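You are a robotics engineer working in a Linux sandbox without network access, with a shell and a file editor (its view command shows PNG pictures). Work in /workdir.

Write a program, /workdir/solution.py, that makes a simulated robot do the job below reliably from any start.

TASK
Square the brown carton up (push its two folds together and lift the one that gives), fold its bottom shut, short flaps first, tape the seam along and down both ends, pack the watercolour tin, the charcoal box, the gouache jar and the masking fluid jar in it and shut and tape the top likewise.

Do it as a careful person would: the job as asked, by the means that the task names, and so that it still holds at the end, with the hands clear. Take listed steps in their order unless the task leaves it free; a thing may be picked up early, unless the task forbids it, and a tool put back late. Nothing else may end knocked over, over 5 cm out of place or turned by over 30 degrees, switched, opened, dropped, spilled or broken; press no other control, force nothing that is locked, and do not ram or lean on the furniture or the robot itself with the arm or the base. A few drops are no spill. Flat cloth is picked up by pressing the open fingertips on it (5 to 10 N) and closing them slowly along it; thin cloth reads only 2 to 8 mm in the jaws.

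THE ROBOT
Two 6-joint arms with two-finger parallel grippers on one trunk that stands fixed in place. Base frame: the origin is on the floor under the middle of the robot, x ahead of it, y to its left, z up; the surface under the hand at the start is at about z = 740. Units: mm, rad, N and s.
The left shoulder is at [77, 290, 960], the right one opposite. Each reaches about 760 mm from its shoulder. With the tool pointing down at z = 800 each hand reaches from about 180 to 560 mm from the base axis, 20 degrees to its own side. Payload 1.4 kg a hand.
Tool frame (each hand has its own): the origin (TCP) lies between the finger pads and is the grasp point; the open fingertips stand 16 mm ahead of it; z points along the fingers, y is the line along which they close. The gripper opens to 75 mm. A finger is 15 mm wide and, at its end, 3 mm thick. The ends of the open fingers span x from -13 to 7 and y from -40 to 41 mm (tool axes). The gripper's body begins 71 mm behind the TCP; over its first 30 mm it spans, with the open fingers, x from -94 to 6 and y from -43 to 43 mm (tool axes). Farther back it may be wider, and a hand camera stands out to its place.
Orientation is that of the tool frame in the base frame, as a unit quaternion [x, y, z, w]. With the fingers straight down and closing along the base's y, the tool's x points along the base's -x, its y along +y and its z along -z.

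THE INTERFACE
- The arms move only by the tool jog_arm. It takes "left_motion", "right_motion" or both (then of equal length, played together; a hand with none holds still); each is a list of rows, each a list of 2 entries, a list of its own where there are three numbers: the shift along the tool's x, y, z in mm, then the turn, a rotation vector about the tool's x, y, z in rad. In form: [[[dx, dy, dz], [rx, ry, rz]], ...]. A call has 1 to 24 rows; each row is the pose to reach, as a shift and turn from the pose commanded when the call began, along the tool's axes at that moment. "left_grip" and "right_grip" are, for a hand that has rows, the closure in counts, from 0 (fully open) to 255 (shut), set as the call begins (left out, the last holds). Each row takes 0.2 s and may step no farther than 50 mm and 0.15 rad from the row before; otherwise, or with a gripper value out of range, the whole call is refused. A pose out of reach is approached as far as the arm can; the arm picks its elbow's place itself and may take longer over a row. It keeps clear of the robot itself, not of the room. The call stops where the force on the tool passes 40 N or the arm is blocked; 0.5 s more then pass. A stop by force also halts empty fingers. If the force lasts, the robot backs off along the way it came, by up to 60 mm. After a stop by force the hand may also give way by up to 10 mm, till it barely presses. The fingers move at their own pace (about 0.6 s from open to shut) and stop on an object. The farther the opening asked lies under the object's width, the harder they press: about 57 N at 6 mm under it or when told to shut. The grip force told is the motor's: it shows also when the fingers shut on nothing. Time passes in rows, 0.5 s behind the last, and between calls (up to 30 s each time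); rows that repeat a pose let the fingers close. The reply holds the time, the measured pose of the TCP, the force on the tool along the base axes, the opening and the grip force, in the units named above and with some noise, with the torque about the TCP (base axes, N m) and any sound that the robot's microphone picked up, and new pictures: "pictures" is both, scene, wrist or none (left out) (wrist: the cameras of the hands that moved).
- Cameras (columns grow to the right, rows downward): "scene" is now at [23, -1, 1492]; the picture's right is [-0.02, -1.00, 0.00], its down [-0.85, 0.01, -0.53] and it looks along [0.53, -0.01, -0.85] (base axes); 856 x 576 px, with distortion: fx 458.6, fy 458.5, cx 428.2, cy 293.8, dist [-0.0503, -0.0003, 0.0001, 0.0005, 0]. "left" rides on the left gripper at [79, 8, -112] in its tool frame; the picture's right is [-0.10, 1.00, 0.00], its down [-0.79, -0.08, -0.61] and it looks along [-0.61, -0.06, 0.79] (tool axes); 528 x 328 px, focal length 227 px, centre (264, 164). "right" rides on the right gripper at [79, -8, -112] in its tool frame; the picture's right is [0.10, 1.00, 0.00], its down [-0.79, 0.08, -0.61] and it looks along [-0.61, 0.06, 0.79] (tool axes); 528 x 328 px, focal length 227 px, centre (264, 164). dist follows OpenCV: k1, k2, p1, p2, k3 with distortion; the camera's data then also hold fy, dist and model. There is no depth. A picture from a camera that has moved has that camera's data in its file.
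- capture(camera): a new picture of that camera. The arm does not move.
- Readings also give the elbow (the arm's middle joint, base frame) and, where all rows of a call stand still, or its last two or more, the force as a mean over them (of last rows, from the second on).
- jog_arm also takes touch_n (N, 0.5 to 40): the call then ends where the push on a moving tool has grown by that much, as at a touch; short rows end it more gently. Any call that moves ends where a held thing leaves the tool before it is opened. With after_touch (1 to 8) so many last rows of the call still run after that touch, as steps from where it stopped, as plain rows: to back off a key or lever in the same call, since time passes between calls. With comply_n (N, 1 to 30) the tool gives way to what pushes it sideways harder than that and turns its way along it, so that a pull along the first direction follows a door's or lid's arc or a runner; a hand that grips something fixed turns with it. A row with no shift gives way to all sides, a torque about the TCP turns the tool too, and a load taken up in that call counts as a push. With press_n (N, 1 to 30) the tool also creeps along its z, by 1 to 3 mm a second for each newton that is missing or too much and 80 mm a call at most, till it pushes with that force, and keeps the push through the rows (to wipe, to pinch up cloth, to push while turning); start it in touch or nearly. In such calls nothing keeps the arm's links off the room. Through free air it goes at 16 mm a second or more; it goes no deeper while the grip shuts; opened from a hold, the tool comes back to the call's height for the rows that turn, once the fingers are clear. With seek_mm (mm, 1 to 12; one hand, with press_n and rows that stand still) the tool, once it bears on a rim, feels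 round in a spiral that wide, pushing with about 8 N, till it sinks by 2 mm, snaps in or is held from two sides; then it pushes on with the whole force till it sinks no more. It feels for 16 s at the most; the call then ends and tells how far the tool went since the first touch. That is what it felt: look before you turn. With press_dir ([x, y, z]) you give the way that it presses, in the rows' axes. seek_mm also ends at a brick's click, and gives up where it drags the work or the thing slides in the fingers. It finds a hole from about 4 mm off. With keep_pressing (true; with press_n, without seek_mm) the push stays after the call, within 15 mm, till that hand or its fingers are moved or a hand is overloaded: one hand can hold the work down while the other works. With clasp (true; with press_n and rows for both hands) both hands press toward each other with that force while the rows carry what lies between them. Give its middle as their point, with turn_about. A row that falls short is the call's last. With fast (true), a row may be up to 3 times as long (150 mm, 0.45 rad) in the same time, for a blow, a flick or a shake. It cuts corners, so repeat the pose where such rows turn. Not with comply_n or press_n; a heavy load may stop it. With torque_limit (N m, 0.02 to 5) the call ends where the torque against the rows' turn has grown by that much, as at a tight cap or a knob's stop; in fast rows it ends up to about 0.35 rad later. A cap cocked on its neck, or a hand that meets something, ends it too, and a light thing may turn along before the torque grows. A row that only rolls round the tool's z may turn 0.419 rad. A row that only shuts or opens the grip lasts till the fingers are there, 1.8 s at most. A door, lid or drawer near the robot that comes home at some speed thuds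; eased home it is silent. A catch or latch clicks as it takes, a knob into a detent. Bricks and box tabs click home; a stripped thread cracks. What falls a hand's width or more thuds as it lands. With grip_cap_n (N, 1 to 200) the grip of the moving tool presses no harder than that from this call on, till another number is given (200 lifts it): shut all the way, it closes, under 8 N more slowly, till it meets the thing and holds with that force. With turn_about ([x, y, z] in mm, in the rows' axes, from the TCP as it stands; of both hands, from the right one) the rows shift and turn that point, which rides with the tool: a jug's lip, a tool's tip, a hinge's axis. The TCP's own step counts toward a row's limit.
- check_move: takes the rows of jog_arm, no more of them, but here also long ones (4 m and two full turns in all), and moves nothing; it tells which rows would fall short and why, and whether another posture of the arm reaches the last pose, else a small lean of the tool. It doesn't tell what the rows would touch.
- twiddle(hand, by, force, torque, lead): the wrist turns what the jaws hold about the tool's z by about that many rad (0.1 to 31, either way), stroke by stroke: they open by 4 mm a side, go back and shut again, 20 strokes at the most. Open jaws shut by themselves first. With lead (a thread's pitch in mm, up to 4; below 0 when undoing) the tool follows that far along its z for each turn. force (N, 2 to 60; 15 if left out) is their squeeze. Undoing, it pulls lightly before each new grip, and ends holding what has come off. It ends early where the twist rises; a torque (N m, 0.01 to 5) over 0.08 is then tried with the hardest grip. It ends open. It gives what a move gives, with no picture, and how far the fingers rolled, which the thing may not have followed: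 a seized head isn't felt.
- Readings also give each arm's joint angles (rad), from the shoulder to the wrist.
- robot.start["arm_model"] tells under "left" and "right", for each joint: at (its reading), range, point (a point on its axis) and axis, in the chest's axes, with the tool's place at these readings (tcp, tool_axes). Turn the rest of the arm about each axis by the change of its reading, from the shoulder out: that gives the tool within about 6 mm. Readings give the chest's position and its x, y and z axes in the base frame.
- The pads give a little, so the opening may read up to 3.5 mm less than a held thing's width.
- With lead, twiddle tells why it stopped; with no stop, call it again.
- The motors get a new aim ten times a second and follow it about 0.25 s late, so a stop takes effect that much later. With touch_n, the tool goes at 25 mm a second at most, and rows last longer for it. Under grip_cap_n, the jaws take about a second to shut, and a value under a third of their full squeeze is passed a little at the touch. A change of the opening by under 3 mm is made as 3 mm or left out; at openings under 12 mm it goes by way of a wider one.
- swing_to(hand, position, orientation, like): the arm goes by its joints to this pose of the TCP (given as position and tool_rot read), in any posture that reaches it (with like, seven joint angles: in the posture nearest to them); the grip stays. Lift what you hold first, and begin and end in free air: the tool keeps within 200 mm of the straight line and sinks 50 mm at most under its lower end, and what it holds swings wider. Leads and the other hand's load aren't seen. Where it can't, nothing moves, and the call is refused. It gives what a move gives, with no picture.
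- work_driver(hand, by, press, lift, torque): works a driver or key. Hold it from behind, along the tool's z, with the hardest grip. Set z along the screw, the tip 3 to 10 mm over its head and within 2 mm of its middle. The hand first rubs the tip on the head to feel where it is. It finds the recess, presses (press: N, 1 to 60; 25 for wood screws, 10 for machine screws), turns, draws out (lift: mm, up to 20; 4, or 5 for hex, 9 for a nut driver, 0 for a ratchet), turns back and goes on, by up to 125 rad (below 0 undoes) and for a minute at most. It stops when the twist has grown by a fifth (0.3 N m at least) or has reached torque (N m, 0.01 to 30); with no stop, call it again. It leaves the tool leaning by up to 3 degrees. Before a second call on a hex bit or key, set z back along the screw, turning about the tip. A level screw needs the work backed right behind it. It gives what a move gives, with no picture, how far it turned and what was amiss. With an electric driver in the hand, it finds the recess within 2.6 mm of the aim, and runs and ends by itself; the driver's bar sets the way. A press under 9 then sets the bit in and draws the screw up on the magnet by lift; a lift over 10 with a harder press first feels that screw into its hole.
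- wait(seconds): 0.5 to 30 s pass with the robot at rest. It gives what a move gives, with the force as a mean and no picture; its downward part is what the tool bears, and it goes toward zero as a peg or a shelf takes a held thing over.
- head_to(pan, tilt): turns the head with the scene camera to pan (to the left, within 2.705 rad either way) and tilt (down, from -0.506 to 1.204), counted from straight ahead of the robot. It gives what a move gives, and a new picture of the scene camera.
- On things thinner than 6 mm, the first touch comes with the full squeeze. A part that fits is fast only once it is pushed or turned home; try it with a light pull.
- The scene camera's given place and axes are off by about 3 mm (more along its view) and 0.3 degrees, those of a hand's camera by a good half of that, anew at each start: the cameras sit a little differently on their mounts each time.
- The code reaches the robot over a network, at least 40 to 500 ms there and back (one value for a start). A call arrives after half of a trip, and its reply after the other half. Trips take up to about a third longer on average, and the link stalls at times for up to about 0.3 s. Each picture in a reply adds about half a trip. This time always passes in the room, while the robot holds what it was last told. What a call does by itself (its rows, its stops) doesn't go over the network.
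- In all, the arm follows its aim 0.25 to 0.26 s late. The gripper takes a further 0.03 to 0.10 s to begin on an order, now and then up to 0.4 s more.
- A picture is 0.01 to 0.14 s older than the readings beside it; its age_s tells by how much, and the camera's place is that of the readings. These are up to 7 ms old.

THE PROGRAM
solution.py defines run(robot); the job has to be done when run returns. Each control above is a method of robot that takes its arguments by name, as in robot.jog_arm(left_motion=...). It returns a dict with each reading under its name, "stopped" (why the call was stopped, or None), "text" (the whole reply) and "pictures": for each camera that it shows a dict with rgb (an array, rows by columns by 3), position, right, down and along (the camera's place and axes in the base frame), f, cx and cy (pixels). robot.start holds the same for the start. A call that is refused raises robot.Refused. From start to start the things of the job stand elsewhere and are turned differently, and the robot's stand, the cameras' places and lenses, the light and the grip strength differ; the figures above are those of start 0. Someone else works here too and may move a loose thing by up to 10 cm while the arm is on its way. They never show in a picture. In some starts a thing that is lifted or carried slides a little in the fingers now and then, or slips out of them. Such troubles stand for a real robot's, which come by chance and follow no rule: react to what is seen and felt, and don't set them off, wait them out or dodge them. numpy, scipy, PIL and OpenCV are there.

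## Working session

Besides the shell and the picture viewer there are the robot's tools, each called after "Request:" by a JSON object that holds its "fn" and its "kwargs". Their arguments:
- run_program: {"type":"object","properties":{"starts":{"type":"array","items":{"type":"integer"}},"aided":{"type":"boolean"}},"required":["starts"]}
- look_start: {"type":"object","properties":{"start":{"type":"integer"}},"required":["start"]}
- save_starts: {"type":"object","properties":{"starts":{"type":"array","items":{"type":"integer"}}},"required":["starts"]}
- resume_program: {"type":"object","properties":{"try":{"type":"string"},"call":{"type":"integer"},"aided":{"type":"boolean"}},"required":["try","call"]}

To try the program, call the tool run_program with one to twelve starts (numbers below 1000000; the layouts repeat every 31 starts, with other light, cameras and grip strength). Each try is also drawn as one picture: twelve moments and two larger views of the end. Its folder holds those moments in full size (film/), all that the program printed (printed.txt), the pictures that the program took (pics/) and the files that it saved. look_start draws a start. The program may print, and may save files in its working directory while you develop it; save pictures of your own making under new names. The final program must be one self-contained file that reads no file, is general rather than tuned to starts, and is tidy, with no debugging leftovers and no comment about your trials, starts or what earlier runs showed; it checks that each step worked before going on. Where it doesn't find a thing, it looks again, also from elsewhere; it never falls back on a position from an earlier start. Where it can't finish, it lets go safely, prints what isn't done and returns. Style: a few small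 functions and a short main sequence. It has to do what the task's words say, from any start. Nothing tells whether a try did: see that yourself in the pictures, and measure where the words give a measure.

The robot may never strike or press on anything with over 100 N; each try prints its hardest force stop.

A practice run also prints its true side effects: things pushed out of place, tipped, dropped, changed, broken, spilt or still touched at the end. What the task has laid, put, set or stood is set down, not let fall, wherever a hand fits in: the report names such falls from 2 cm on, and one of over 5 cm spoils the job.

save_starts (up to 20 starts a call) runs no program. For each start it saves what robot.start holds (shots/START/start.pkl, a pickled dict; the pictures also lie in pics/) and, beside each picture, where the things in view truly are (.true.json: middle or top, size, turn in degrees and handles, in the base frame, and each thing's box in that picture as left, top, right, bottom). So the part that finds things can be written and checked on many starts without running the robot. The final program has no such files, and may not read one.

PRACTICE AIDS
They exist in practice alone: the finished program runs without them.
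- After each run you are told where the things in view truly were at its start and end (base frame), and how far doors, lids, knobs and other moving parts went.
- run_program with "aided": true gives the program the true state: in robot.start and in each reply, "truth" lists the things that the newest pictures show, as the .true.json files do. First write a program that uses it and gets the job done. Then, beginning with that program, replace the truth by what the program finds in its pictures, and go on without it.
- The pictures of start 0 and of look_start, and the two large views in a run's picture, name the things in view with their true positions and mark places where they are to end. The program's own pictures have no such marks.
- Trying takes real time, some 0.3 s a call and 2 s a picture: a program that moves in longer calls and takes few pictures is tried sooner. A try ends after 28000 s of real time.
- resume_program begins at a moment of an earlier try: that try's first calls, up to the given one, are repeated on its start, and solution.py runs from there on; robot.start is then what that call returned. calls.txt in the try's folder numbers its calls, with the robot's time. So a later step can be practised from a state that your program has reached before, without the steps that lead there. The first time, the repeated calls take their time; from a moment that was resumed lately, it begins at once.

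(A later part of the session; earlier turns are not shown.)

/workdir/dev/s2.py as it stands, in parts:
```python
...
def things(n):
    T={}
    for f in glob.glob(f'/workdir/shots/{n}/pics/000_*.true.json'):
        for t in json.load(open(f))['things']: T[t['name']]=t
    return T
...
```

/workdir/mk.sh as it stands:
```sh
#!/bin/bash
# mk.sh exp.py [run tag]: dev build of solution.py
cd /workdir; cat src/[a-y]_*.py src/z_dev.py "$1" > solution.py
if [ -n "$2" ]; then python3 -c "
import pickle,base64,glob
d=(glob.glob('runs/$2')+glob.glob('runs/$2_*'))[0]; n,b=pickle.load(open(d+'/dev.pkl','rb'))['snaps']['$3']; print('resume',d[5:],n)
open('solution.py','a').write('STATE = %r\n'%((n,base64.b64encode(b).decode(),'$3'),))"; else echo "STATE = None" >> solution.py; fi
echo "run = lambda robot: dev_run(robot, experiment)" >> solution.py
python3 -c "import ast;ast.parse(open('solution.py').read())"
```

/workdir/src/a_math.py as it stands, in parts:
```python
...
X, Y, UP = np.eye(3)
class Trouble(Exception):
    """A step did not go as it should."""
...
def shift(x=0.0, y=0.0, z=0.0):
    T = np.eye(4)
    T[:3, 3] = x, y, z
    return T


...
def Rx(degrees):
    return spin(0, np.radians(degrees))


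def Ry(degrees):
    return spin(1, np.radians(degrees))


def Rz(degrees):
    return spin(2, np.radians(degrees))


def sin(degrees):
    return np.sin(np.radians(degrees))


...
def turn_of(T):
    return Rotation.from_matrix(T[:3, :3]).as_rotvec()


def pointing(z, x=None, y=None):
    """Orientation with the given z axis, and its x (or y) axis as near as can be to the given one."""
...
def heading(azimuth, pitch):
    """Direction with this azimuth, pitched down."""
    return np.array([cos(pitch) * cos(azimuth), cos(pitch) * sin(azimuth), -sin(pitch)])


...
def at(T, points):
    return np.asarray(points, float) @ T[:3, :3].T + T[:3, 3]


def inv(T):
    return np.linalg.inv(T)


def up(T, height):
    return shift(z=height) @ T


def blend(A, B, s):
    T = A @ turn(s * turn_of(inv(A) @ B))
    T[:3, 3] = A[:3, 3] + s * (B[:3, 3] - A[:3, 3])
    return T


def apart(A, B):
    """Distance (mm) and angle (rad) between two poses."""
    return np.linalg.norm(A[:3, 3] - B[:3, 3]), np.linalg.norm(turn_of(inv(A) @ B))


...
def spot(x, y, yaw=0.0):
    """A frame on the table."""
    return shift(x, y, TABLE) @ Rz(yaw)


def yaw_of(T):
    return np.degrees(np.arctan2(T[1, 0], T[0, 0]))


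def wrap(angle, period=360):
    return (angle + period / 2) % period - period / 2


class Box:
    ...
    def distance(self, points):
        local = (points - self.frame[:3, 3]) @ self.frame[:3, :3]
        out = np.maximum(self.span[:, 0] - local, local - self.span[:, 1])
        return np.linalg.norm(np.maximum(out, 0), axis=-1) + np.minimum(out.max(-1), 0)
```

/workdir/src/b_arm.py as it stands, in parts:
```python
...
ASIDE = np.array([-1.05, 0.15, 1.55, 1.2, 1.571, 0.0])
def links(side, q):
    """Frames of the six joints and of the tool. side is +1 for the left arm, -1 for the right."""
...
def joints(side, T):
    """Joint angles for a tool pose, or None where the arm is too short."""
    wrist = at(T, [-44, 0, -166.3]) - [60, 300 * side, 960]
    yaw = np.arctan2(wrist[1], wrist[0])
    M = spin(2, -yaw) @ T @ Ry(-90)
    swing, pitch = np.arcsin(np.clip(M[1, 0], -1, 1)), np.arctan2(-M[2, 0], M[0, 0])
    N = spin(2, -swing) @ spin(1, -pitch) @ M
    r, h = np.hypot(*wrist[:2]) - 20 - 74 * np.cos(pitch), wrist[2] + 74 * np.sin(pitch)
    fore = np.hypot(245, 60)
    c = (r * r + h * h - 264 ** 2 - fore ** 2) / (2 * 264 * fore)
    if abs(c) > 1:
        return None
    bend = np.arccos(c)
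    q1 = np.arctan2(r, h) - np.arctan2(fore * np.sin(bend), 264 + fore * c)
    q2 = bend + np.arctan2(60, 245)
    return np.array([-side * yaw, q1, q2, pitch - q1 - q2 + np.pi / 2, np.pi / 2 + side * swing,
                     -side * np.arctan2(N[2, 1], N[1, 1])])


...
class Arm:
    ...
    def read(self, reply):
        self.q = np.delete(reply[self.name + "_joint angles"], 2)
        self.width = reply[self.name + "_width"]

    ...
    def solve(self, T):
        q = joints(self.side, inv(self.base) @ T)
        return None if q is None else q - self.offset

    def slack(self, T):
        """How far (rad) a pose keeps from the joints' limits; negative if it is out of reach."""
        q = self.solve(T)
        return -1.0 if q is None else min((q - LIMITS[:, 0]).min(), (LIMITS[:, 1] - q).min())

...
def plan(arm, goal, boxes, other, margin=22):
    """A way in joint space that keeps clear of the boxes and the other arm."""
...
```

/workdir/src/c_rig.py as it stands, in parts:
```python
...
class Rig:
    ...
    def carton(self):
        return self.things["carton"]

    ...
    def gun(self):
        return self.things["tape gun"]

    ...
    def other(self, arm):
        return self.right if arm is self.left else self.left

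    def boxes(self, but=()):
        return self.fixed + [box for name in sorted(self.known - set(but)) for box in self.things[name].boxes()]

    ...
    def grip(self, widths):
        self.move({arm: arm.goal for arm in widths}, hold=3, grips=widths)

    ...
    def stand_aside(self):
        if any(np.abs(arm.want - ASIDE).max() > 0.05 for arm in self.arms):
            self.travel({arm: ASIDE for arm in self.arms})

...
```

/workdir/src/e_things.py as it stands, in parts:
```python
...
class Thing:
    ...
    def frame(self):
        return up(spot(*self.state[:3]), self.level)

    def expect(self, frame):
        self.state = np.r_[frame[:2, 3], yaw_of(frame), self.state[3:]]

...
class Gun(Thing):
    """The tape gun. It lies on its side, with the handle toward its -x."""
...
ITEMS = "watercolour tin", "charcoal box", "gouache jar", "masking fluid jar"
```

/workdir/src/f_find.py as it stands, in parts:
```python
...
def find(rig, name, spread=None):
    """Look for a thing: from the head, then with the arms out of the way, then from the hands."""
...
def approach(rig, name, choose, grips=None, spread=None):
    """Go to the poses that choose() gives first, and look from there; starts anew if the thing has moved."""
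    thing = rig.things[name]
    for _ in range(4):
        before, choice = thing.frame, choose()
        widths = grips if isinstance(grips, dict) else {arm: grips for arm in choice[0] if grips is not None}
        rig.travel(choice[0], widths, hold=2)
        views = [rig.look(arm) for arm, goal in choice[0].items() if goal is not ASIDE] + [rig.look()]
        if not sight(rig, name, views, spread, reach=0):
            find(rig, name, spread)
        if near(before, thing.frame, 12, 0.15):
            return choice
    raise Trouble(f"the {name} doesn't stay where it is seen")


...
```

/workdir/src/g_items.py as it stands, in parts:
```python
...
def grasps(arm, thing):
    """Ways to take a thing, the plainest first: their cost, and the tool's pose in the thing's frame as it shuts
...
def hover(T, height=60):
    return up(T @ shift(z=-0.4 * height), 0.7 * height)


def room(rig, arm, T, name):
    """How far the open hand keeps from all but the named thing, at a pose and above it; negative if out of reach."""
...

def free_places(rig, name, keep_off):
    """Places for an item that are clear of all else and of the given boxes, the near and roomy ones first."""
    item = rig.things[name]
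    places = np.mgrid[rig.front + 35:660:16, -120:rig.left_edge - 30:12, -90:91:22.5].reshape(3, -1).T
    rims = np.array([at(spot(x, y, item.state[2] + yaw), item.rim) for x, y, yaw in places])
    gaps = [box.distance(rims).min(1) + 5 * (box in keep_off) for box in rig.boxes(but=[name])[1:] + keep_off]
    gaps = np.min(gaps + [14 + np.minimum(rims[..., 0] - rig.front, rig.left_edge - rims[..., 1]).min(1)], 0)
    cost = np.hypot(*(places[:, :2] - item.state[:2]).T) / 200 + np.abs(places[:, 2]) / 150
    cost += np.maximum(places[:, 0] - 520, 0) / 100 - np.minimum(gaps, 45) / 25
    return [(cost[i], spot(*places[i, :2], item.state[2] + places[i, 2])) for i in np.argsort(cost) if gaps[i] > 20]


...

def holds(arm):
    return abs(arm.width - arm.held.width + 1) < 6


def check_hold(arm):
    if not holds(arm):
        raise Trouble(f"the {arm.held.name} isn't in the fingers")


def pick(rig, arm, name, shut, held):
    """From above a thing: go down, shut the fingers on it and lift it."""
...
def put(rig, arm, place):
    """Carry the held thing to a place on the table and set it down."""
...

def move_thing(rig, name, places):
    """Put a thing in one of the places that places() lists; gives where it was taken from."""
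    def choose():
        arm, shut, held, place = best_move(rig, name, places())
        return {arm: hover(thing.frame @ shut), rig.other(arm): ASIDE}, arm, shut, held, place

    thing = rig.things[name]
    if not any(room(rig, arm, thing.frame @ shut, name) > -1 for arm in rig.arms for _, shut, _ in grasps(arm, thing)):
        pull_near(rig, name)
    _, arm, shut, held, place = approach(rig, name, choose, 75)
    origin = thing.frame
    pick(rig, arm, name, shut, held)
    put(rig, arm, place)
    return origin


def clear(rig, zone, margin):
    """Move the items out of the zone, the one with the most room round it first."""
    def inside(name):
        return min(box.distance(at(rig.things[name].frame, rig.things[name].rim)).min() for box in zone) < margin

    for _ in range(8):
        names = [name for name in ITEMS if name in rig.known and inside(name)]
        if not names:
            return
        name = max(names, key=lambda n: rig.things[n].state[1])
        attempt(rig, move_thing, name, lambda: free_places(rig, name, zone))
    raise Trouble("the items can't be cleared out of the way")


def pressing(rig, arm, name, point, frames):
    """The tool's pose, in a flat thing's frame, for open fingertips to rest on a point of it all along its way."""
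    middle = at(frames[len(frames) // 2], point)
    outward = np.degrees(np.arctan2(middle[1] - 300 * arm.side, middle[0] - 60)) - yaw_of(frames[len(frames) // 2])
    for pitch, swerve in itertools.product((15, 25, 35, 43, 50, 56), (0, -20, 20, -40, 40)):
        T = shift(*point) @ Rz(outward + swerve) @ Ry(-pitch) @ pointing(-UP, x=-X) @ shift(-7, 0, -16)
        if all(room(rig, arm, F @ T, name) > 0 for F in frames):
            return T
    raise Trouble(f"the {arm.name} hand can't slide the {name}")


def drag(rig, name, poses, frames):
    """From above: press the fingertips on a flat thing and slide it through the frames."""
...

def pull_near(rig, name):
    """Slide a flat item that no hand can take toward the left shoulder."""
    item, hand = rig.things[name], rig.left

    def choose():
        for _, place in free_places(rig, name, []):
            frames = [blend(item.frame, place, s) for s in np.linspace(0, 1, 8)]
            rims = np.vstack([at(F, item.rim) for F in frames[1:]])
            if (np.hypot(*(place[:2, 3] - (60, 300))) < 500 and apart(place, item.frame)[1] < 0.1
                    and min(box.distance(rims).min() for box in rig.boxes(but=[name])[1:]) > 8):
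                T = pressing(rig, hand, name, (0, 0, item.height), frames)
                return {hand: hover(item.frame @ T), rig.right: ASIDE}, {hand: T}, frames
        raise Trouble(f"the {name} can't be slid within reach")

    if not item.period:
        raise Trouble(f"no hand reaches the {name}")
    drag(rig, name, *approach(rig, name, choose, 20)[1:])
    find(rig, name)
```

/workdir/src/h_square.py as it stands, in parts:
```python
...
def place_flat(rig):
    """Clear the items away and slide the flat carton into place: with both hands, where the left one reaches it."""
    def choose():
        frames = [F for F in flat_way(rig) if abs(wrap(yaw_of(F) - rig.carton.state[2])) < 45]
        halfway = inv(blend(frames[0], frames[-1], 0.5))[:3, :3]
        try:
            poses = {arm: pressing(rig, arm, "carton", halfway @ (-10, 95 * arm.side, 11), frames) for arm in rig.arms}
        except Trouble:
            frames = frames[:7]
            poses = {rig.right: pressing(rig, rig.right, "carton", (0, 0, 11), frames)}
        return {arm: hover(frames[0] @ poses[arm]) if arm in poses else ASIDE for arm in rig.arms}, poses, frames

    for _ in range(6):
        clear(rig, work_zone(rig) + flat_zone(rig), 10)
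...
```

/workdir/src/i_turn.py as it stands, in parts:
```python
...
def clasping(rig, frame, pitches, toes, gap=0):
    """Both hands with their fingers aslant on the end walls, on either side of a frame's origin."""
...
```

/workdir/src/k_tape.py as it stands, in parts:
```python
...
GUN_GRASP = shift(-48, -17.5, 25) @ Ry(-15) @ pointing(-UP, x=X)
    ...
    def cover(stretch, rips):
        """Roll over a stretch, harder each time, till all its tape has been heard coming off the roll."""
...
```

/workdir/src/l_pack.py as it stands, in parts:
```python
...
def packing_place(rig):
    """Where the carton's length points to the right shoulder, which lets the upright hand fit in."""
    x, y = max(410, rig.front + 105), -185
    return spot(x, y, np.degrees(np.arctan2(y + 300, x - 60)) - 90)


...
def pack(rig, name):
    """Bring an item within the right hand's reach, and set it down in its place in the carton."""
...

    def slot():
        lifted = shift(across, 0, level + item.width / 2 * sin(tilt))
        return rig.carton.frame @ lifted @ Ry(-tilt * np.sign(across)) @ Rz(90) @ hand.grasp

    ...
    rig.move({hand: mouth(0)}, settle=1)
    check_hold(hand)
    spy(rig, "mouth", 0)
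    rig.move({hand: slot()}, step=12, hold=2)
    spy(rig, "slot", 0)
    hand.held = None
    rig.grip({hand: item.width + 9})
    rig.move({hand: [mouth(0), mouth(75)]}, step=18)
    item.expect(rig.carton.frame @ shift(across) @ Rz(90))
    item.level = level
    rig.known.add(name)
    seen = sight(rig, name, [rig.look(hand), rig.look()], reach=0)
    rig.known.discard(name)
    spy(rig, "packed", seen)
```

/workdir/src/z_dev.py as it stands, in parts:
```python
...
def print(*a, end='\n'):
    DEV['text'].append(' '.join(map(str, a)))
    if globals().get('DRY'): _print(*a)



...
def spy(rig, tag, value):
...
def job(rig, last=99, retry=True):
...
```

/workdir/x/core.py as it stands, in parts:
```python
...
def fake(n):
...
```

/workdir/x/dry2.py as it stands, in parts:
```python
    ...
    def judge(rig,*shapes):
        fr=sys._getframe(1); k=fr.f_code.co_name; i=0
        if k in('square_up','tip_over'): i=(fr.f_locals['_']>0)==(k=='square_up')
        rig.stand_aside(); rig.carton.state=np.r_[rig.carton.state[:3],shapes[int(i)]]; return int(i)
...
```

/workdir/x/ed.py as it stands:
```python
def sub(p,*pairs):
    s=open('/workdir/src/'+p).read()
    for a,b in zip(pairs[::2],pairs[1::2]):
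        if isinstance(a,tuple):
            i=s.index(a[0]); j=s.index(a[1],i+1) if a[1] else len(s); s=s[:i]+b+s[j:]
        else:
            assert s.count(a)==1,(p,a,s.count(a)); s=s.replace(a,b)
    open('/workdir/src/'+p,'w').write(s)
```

View /workdir/x/a.png

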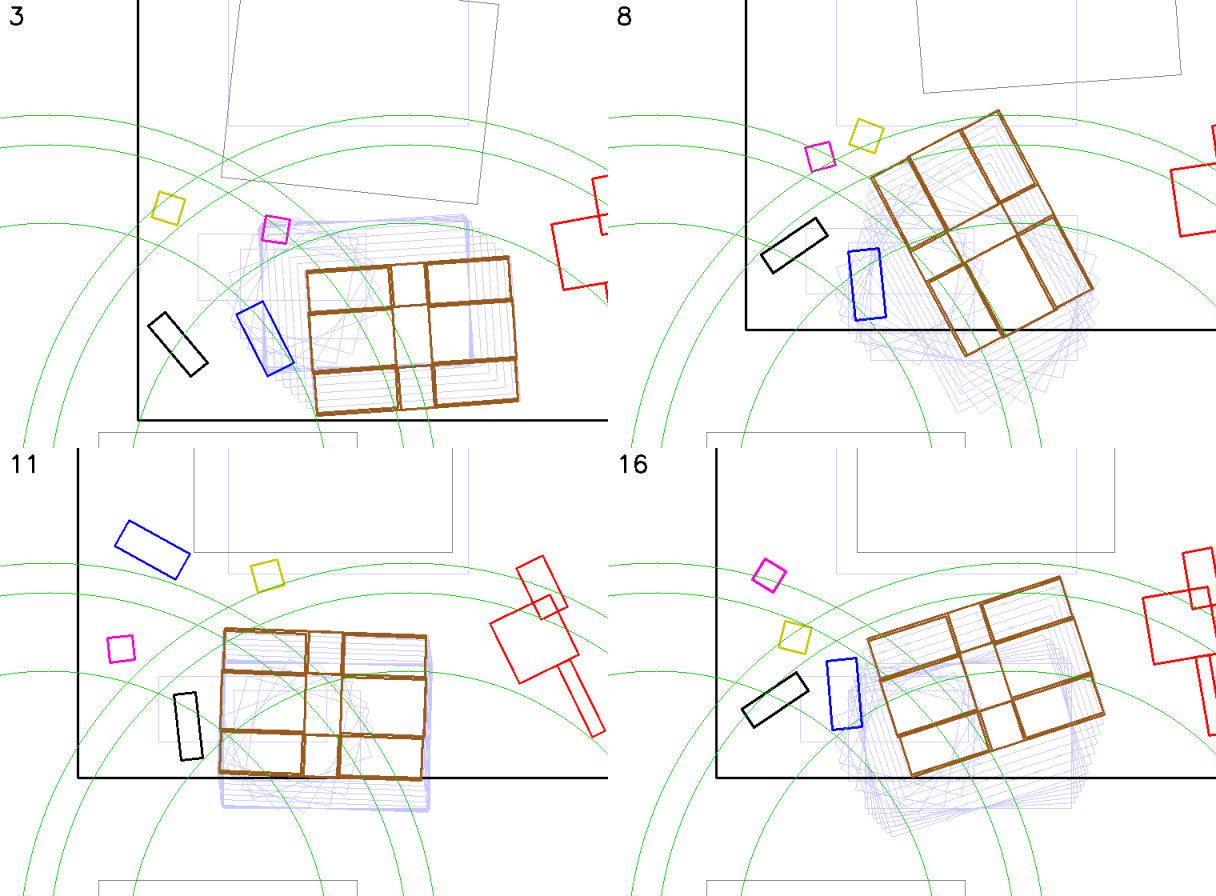

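```bash
cd /workdir/x; python3 - <<'E'
from ed import sub
sub('g_items.py',
('def free_places','def holds'),'''def free_places(rig, name, keep_off=()):
    """Places for an item that are clear of all else and of the given boxes, with their cost: the near and roomy ones
    first, and those along the table's left edge where room has to be kept."""
    item = rig.things[name]
    places = np.mgrid[rig.front + 30:660:16, rig.left_edge - 30:-150:-12, -180:180:22.5].reshape(3, -1).T
    places = places[np.abs(places[:, 2]) < (135 if item.period else 91)]
    rims = np.array([at(spot(x, y, item.state[2] + yaw), item.rim) for x, y, yaw in places])
    gaps = [box.distance(rims).min(1) + 8 * (box in keep_off) for box in [*rig.boxes(but=[name])[1:], *keep_off]]
    margin = np.minimum(rims[..., 0] - rig.front, rig.left_edge - rims[..., 1]).min(1)
    cost = np.hypot(*(places[:, :2] - item.state[:2]).T) / 200 + np.abs(places[:, 2]) / 150
    cost += np.maximum(places[:, 0] - 520, 0) / 100 - np.minimum(np.min(gaps, 0), 45) / 25
    cost += bool(keep_off) * (rig.left_edge - rims[..., 1].min(1)) / 80
    return [(cost[i], spot(*places[i, :2], item.state[2] + places[i, 2]))
            for i in np.argsort(cost) if margin[i] > 7 and min(gap[i] for gap in gaps) > 20]


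def best_move(rig, name, places):
    """The hand, the grasp and the one of the places that make the plainest and roomiest move; None if there is none."""
    item, best = rig.things[name], (np.inf, None)
    for arm in rig.arms:
        ways = [(cost - min(gap, 12) / 8, shut, held) for cost, shut, held in grasps(arm, item)
                if (gap := room(rig, arm, item.frame @ shut, name)) > -1]
        for cost, shut, held in sorted(ways, key=lambda way: way[0])[:60]:
            for price, place in places[:600]:
                if cost + price - 1.5 > best[0] - 0.1:
                    break
                gap = room(rig, arm, place @ held, name)
                if gap > -1 and cost + price - min(gap, 12) / 8 < best[0]:
                    best = cost + price - min(gap, 12) / 8, (arm, shut, held, place)
    return best[1]


''',
('def move_thing','def clear'),'''def handy_places(rig, name):
    """Free places at which the left hand takes an item with ease."""
    def cost(place):
        way = place[:2, 3] - (60, 300)
        askew = wrap(yaw_of(place) - np.degrees(np.arctan2(*way[::-1])), 180) if rig.things[name].period else 0
        return abs(askew) / 30 + abs(np.hypot(*way) - 440) / 60

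    return sorted(((price + cost(place), place) for price, place in free_places(rig, name)), key=lambda entry: entry[0])


def move_thing(rig, name, places, relay=True):
    """Put a thing in one of the places that places() lists; gives where it was taken from."""
    def choose():
        move = best_move(rig, name, places())
        if not move and relay and name in ITEMS:
            if best_move(rig, name, handy_places(rig, name)):
                move_thing(rig, name, lambda: handy_places(rig, name), relay=False)
            else:
                pull_near(rig, name)
            move = best_move(rig, name, places())
        if not move:
            raise Trouble(f"no hand can move the {name}")
        return {move[0]: hover(thing.frame @ move[1]), rig.other(move[0]): ASIDE}, *move

    thing = rig.things[name]
    _, arm, shut, held, place = approach(rig, name, choose, 75)
    origin = thing.frame
    pick(rig, arm, name, shut, held)
    put(rig, arm, place)
    return origin


''',
'''    raise Trouble(f"the {arm.name} hand can't slide the {name}")
''','''    return None
''',
'''to rest on a point of it all along its way."""''','''to rest on a point of it all along its way;
    None if there is none."""''',
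('def pull_near',None),'''def pull_near(rig, name):
    """Slide a flat item that no hand can take toward the left shoulder."""
    item, hand = rig.things[name], rig.left

    def choose():
        obstacles = rig.boxes(but=[name])[1:]
        for _, place in free_places(rig, name):
            nearer = np.hypot(*(item.state[:2] - (60, 300))) - np.hypot(*(place[:2, 3] - (60, 300)))
            if nearer > 60 and apart(place, item.frame)[1] < 0.1:
                frames = [blend(item.frame, place, s) for s in np.linspace(0, 1, 8)]
                rims = np.vstack([at(F, item.rim) for F in frames[2:]])
                if (min(box.distance(rims).min() for box in obstacles) > 5
                        and (T := pressing(rig, hand, name, (0, 0, item.height), frames)) is not None):
                    return {hand: hover(item.frame @ T), rig.right: ASIDE}, {hand: T}, frames
        raise Trouble(f"the {name} can't be slid within reach")

    if not item.period:
        raise Trouble(f"no hand reaches the {name}")
    drag(rig, name, *approach(rig, name, choose, 20)[1:])
    find(rig, name)
''')
sub('h_square.py',
('        try:\n            poses','        return {arm: hover(frames[0]'),'''        poses = {arm: pressing(rig, arm, "carton", halfway @ (-10, 95 * arm.side, 11), frames) for arm in rig.arms}
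        if any(T is None for T in poses.values()):
            frames = frames[:7]
            poses = {rig.right: pressing(rig, rig.right, "carton", (0, 0, 11), frames)}
        if poses[rig.right] is None:
            raise Trouble("no hand can slide the carton")
''')
sub('f_find.py','''        before, choice = thing.frame, choose()
''','''        choice = choose()
        before = thing.frame
''')
sub('l_pack.py','free_places(rig, name, [])','free_places(rig, name)',
('    def slot():','    item.expect'),'''    def over_slot(rise):
        lifted = shift(across, 0, level + item.width / 2 * sin(tilt))
        return rig.carton.frame @ lifted @ Ry(-tilt * np.sign(across)) @ shift(z=rise) @ Rz(90) @ hand.grasp

    def over_flap():
        return shift(*rig.carton.frame[:3, :3] @ (0, -50, 83 - level)) @ over_slot(100)

    pick(rig, hand, name, *approach(rig, name, choose, 75)[1:])
    approach(rig, "carton", lambda: [{hand: over_flap()}])
    rig.move({hand: over_slot(108 - level)}, settle=1)
    check_hold(hand)
    spy(rig, "mouth", 0)
    rig.move({hand: over_slot(0)}, step=12, hold=2)
    spy(rig, "slot", 0)
    hand.held = None
    rig.grip({hand: item.width + 9})
    rig.move({hand: [over_slot(108 - level), over_flap()]}, step=18)
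''')
E
cat > dry3.py <<'E'
# clearing + packing logic only, with noise: dry3.py seed n...
import core,sys,time
from core import *
core.DRY=True; P=core._print; core.print=lambda *a,**k:None
def go(n,seed):
    rig=fake(n); rnd=np.random.default_rng(seed*100+n); log=[]
    if seed:
        for t in rig.things.values(): t.state[:3]+=rnd.normal(0,3,3)
        rig.back+=rnd.normal(0,5)
    def travel(goals,grips=None,**k):
        for a,g in goals.items():
            if g.ndim==2 and a.slack(g)<-.06: raise Trouble('reach %s'%g[:3,3].round())
            q=a.solve(g) if g.ndim==2 else g; a.q=a.want=q; a.goal=a.frames(q)[-1]
    rig.travel=travel; rig.move=lambda ways,*a,**k: travel({x:(w[-1] if isinstance(w,list) else w) for x,w in ways.items()}); rig.look=lambda arm=None:None
    def sight(rig,name,*a,**k): rig.known.add(name); return 1
    core.sight=sight; core.holds=lambda a:True; core.attempt=lambda rig,f,*a:f(rig,*a)
    core.put=lambda rig,arm,place:(log.append(f'{arm.name[0]}:{arm.held.name[:4]}'),put(rig,arm,place))
    core.drag=lambda rig,name,*a:(log.append('drag:'+name[:4]),drag(rig,name,*a))
    t0=time.time()
    try:
        core.place_flat(rig); log.append('|')
        c=rig.carton; c.state=np.r_[0,0,0,89,-57,-57,0,0,3.]; c.expect(packing_place(rig)@shift(*rnd.normal(0,6*bool(seed),2))@Rz(rnd.normal(0,3*bool(seed))))
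        rig.gun.expect(spot(430,-470,60))
        for k in ITEMS: core.pack(rig,k)
    except Trouble as e: log.append('FAIL '+str(e))
    P(n,'cpu%d'%(time.time()-t0),' '.join(log),flush=True)
for n in sys.argv[2:]: go(int(n),int(sys.argv[1]))
E
(python3 dry3.py 0 $(seq 0 2 30) > /tmp/d0 2>&1 & python3 dry3.py 0 $(seq 1 2 30) > /tmp/d1 2>&1; wait; sort -n /tmp/d0 /tmp/d1 | cut -c1-170)
```

```text
0 cpu16 l:char l:wate drag:cart l:goua drag:cart | l:wate l:char l:goua l:mask
1 cpu11 l:wate drag:cart | l:wate l:char l:goua l:mask
2 cpu14 l:wate l:goua drag:cart | l:wate l:char l:goua l:mask
3 cpu12 l:wate FAIL no hand can move the watercolour tin
4 cpu15 l:wate l:mask l:char drag:cart | l:wate l:char l:goua l:mask
5 cpu10 l:wate l:goua l:mask drag:cart | l:char l:goua
6 cpu18 l:char l:wate l:goua drag:cart | l:wate l:char l:goua l:mask
7 cpu16 l:char l:mask r:wate drag:cart | l:wate l:goua l:mask
8 cpu11 l:char l:goua l:wate drag:cart drag:cart | l:wate l:char l:mask
9 cpu10 l:wate drag:cart | l:wate l:char l:goua l:mask
10 cpu13 l:wate drag:cart | l:wate l:char l:goua l:mask
11 cpu14 l:char r:goua drag:cart | drag:wate l:wate l:char l:goua l:mask
12 cpu12 l:goua l:wate drag:cart | l:char l:goua l:mask
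13 cpu17 l:char l:mask r:wate l:goua drag:cart | l:char l:goua l:mask
14 cpu16 l:wate l:char drag:cart | l:wate l:char l:goua l:mask
15 cpu19 l:mask l:char l:goua l:wate drag:cart | l:wate l:char l:mask
16 cpu12 l:char r:wate drag:cart | r:wate l:char l:goua l:mask
17 cpu17 l:char l:mask l:wate l:goua drag:cart | l:wate r:char l:mask
18 cpu14 l:char l:wate drag:cart | l:wate l:char l:goua l:mask
19 cpu16 l:goua l:wate drag:cart | l:wate l:char l:goua l:mask
20 cpu17 l:char l:mask l:wate r:goua drag:cart | l:wate l:char l:goua l:mask
21 cpu16 l:mask l:char l:wate drag:cart | l:wate l:char l:goua l:mask
22 cpu15 l:char r:goua l:wate l:mask drag:cart | l:wate l:char l:goua l:mask
23 cpu12 l:goua l:wate drag:cart | l:wate l:char l:goua l:mask
24 cpu13 l:wate l:mask drag:cart | l:wate l:char l:goua l:mask
25 cpu11 l:char drag:cart | l:wate l:char l:goua l:mask
26 cpu13 l:mask l:wate drag:cart | l:wate l:char l:goua l:mask
27 cpu8 drag:cart | l:wate l:char l:goua l:mask
28 cpu13 l:wate l:goua drag:cart drag:cart | l:wate l:char l:goua l:mask
29 cpu13 l:char l:wate drag:cart | l:wate l:char l:goua l:mask
30 cpu10 l:wate drag:cart | l:wate l:char l:goua l:mask
```

```bash
cd /workdir/x; python3 - <<'E'
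from ed import sub
sub('g_items.py','+ 8 * (box in keep_off)','- 3 * (box in keep_off)','for gap in gaps) > 20]','for gap in gaps) > 11]',
'cost += np.maximum(places[:, 0] - 520, 0) / 100 - np.minimum(np.min(gaps, 0), 45) / 25','cost += np.maximum(places[:, 0] - 520, 0) / 100 - np.interp(np.min(gaps, 0), (11, 22, 45), (0, 1.2, 2))')
s=open('dry3.py').read().replace("        rig.back+=","""        if seed>2:
            k=ITEMS[rnd.integers(4)]; t=rig.things[k]; s0=t.state.copy()
            for _ in range(200):
                t.state=s0+[*rnd.uniform(50,100)*heading(rnd.uniform(0,360),0)[:2],rnd.normal(0,15)]; R=at(t.frame,t.rim)
                if R[:,0].min()>rig.front+10 and R[:,1].max()<rig.left_edge-10 and min(b.distance(R).min() for b in rig.boxes(but=[k])[1:])>15: break
            else: t.state=s0
        rig.back+=""")
open('dry3.py','w').write(s)
E
(for s in 1 3; do python3 dry3.py $s $(seq 0 30); done > /tmp/d0 2>&1 & for s in 4 5; do python3 dry3.py $s $(seq 0 30); done > /tmp/d1 2>&1; wait; cat /tmp/d0 /tmp/d1 | wc -l; cat /tmp/d0 /tmp/d1 | grep -n -E "FAIL|Error|drag:[wcg][ah][ta][er]" | cut -c1-170)
```

```text
Still running in the background as job /tmp/bash_jobs.1000/611db302228c (pid 10459).
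```

```bash
cd /workdir; cat x/x3.py | cut -c1-220; grep -h -m3 "body" runs/06[4-7]*/log.txt runs/06[4-7]*/printed.txt 2>/dev/null | cut -c1-300 | head -5
```

```text
def experiment(rig):
    rig.travel({arm: ASIDE for arm in rig.arms})
    hand = rig.right
    def pose(top, y, z, tilt):
        return top @ shift(0, y, z) @ Rx(tilt) @ pointing(-X, x=-UP) @ shift(*-Gun.ROLLER) @ GUN_GRASP
    rig.travel({hand: pose(shift(420, -70, 914) @ Rz(55), 0, 12, -15)})
    def check(arm, T):
        D = inv(arm.command) @ T
        r = rig.robot.check_move(**{arm.name + '_motion': [[D[:3, 3].tolist(), turn_of(D).tolist()]]})
        return r['text'].replace('\n', ' ')[:170]
    def scan(name, poses):
        for T in poses:
            r = check(hand, T)
            if 'every row' not in r: break
        print(name, T[:3, 3].round(), 'wrist', at(T, (-44, 0, -166)).round(), '%.2f' % hand.slack(T), r)
    for x in (0, 50, 100, 130, 160):
        scan('down', [shift(x, 0, z) @ pointing(heading(110, 60), x=-X) for z in range(1060, 760, -20)])
    for z in (1000, 1100, 1200):
        scan('back', [shift(x, 0, z) @ pointing(heading(130, 10), x=UP) for x in range(100, -160, -20)])
    scan('tape', [pose(shift(405, -95, h) @ Rz(55), 114, -48, -56) for h in range(846, 700, -15)])
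    scan('tape', [pose(shift(x, -95, 846) @ Rz(55), 114, -48, -56) for x in range(405, 250, -15)])
    print('DONE')
down [  0.   0. 880.] wrist [  72.  -74. 1017.] 0.51 right hand would fall short: row 1 (row 1: the arm would meet the robot's body; short by 28.0 mm and 0.105 rad; no clear posture reaches the last pose from here)
down [ 50.   0. 880.] wrist [ 122.  -74. 1017.] 0.55 right hand would fall short: row 1 (row 1: the arm would meet the robot's body; short by 26.0 mm and 0.105 rad; no clear posture reaches the last pose from here)
down [100.   0. 880.] wrist [ 172.  -74. 1017.] 0.64 right hand would fall short: row 1 (row 1: the arm would meet the robot's body; short by 23.0 mm and 0.105 rad; no clear posture reaches the last pose from here; it does 
```

```bash
cat /tmp/bash_jobs.1000/611db302228c/stdout
```

```text
124
12:11 cpu12 l:char r:goua drag:cart | drag:wate l:wate l:char l:goua l:mask
43:11 cpu12 l:char r:goua drag:cart | drag:wate l:wate l:char l:goua l:mask
52:20 cpu14 l:char l:wate l:mask drag:cart | l:wate l:char FAIL no hand reaches the gouache jar
74:11 cpu12 l:char drag:cart | drag:wate l:wate l:char l:goua l:mask
105:11 cpu13 l:char r:goua drag:cart | drag:wate l:wate l:char l:goua l:mask
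```

```bash
cd /workdir
cat > x/all2.py <<'E'
def probe(rig):
    rig.stand_aside()
    top = up(rig.work @ Rz(55), 106)
    gun = lambda y, z, tilt: top @ shift(0, y, z) @ Rx(tilt) @ pointing(-X, x=-UP) @ shift(*-Gun.ROLLER) @ GUN_GRASP
    for tag, arm, T in (('clasp', rig.left, clasping(rig, up(top, -38), (85, 28), (58, 58), 25)[rig.left]),
                        ('claspB', rig.left, clasping(rig, up(top, 30), (60, 28), (58, 58), 25)[rig.left]),
                        ('wall', rig.right, gun(114, -55, -56)), ('off', rig.right, gun(135, -28, -56))):
        out = []
        for d in (X, UP):
            try: way = plan(arm, arm.solve(up(T, 40)), rig.fixed, None)
            except Trouble: out.append('noway'); continue
            qs = list(way[np.linspace(0, len(way) - 1, 10).round().astype(int)][1:]) + [arm.solve(shift(*(-d * k * 8)) @ T) for k in range(7)]
            steps = [inv(arm.command) @ links(arm.side, q)[-1] for q in qs]
            try: t = rig.robot.check_move(**{arm.name + '_motion': [[D[:3, 3].tolist(), turn_of(D).tolist()] for D in steps]})['text']
            except Exception as e: t = repr(e)
            out.append('ok' if 'every row' in t else t[t.find('(row'):][:52])
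        print('  probe', tag, out)


def experiment(rig):
    global STATE
    job(rig, 0)
    probe(rig)
    STATE = (0, 0, '1')
    job(rig, 99)
E
./mk.sh x/all2.py; cd x; python3 dry2.py 8 3
```

```text
8 t=1016 cpu 25 16 carry l trunk (-2, [301, -44, 814]); 16 lay_tape r trunk (-1, [215, 23, 931])
3 t=936 cpu 21 4 carry l trunk (4, [341, -28, 885]); 5 carry l trunk (4, [341, -28, 885]); 16 carry l trunk (-5, [331, -36, 819]); 16 lay_tape r trunk (-1, [205, 23, 931])
```

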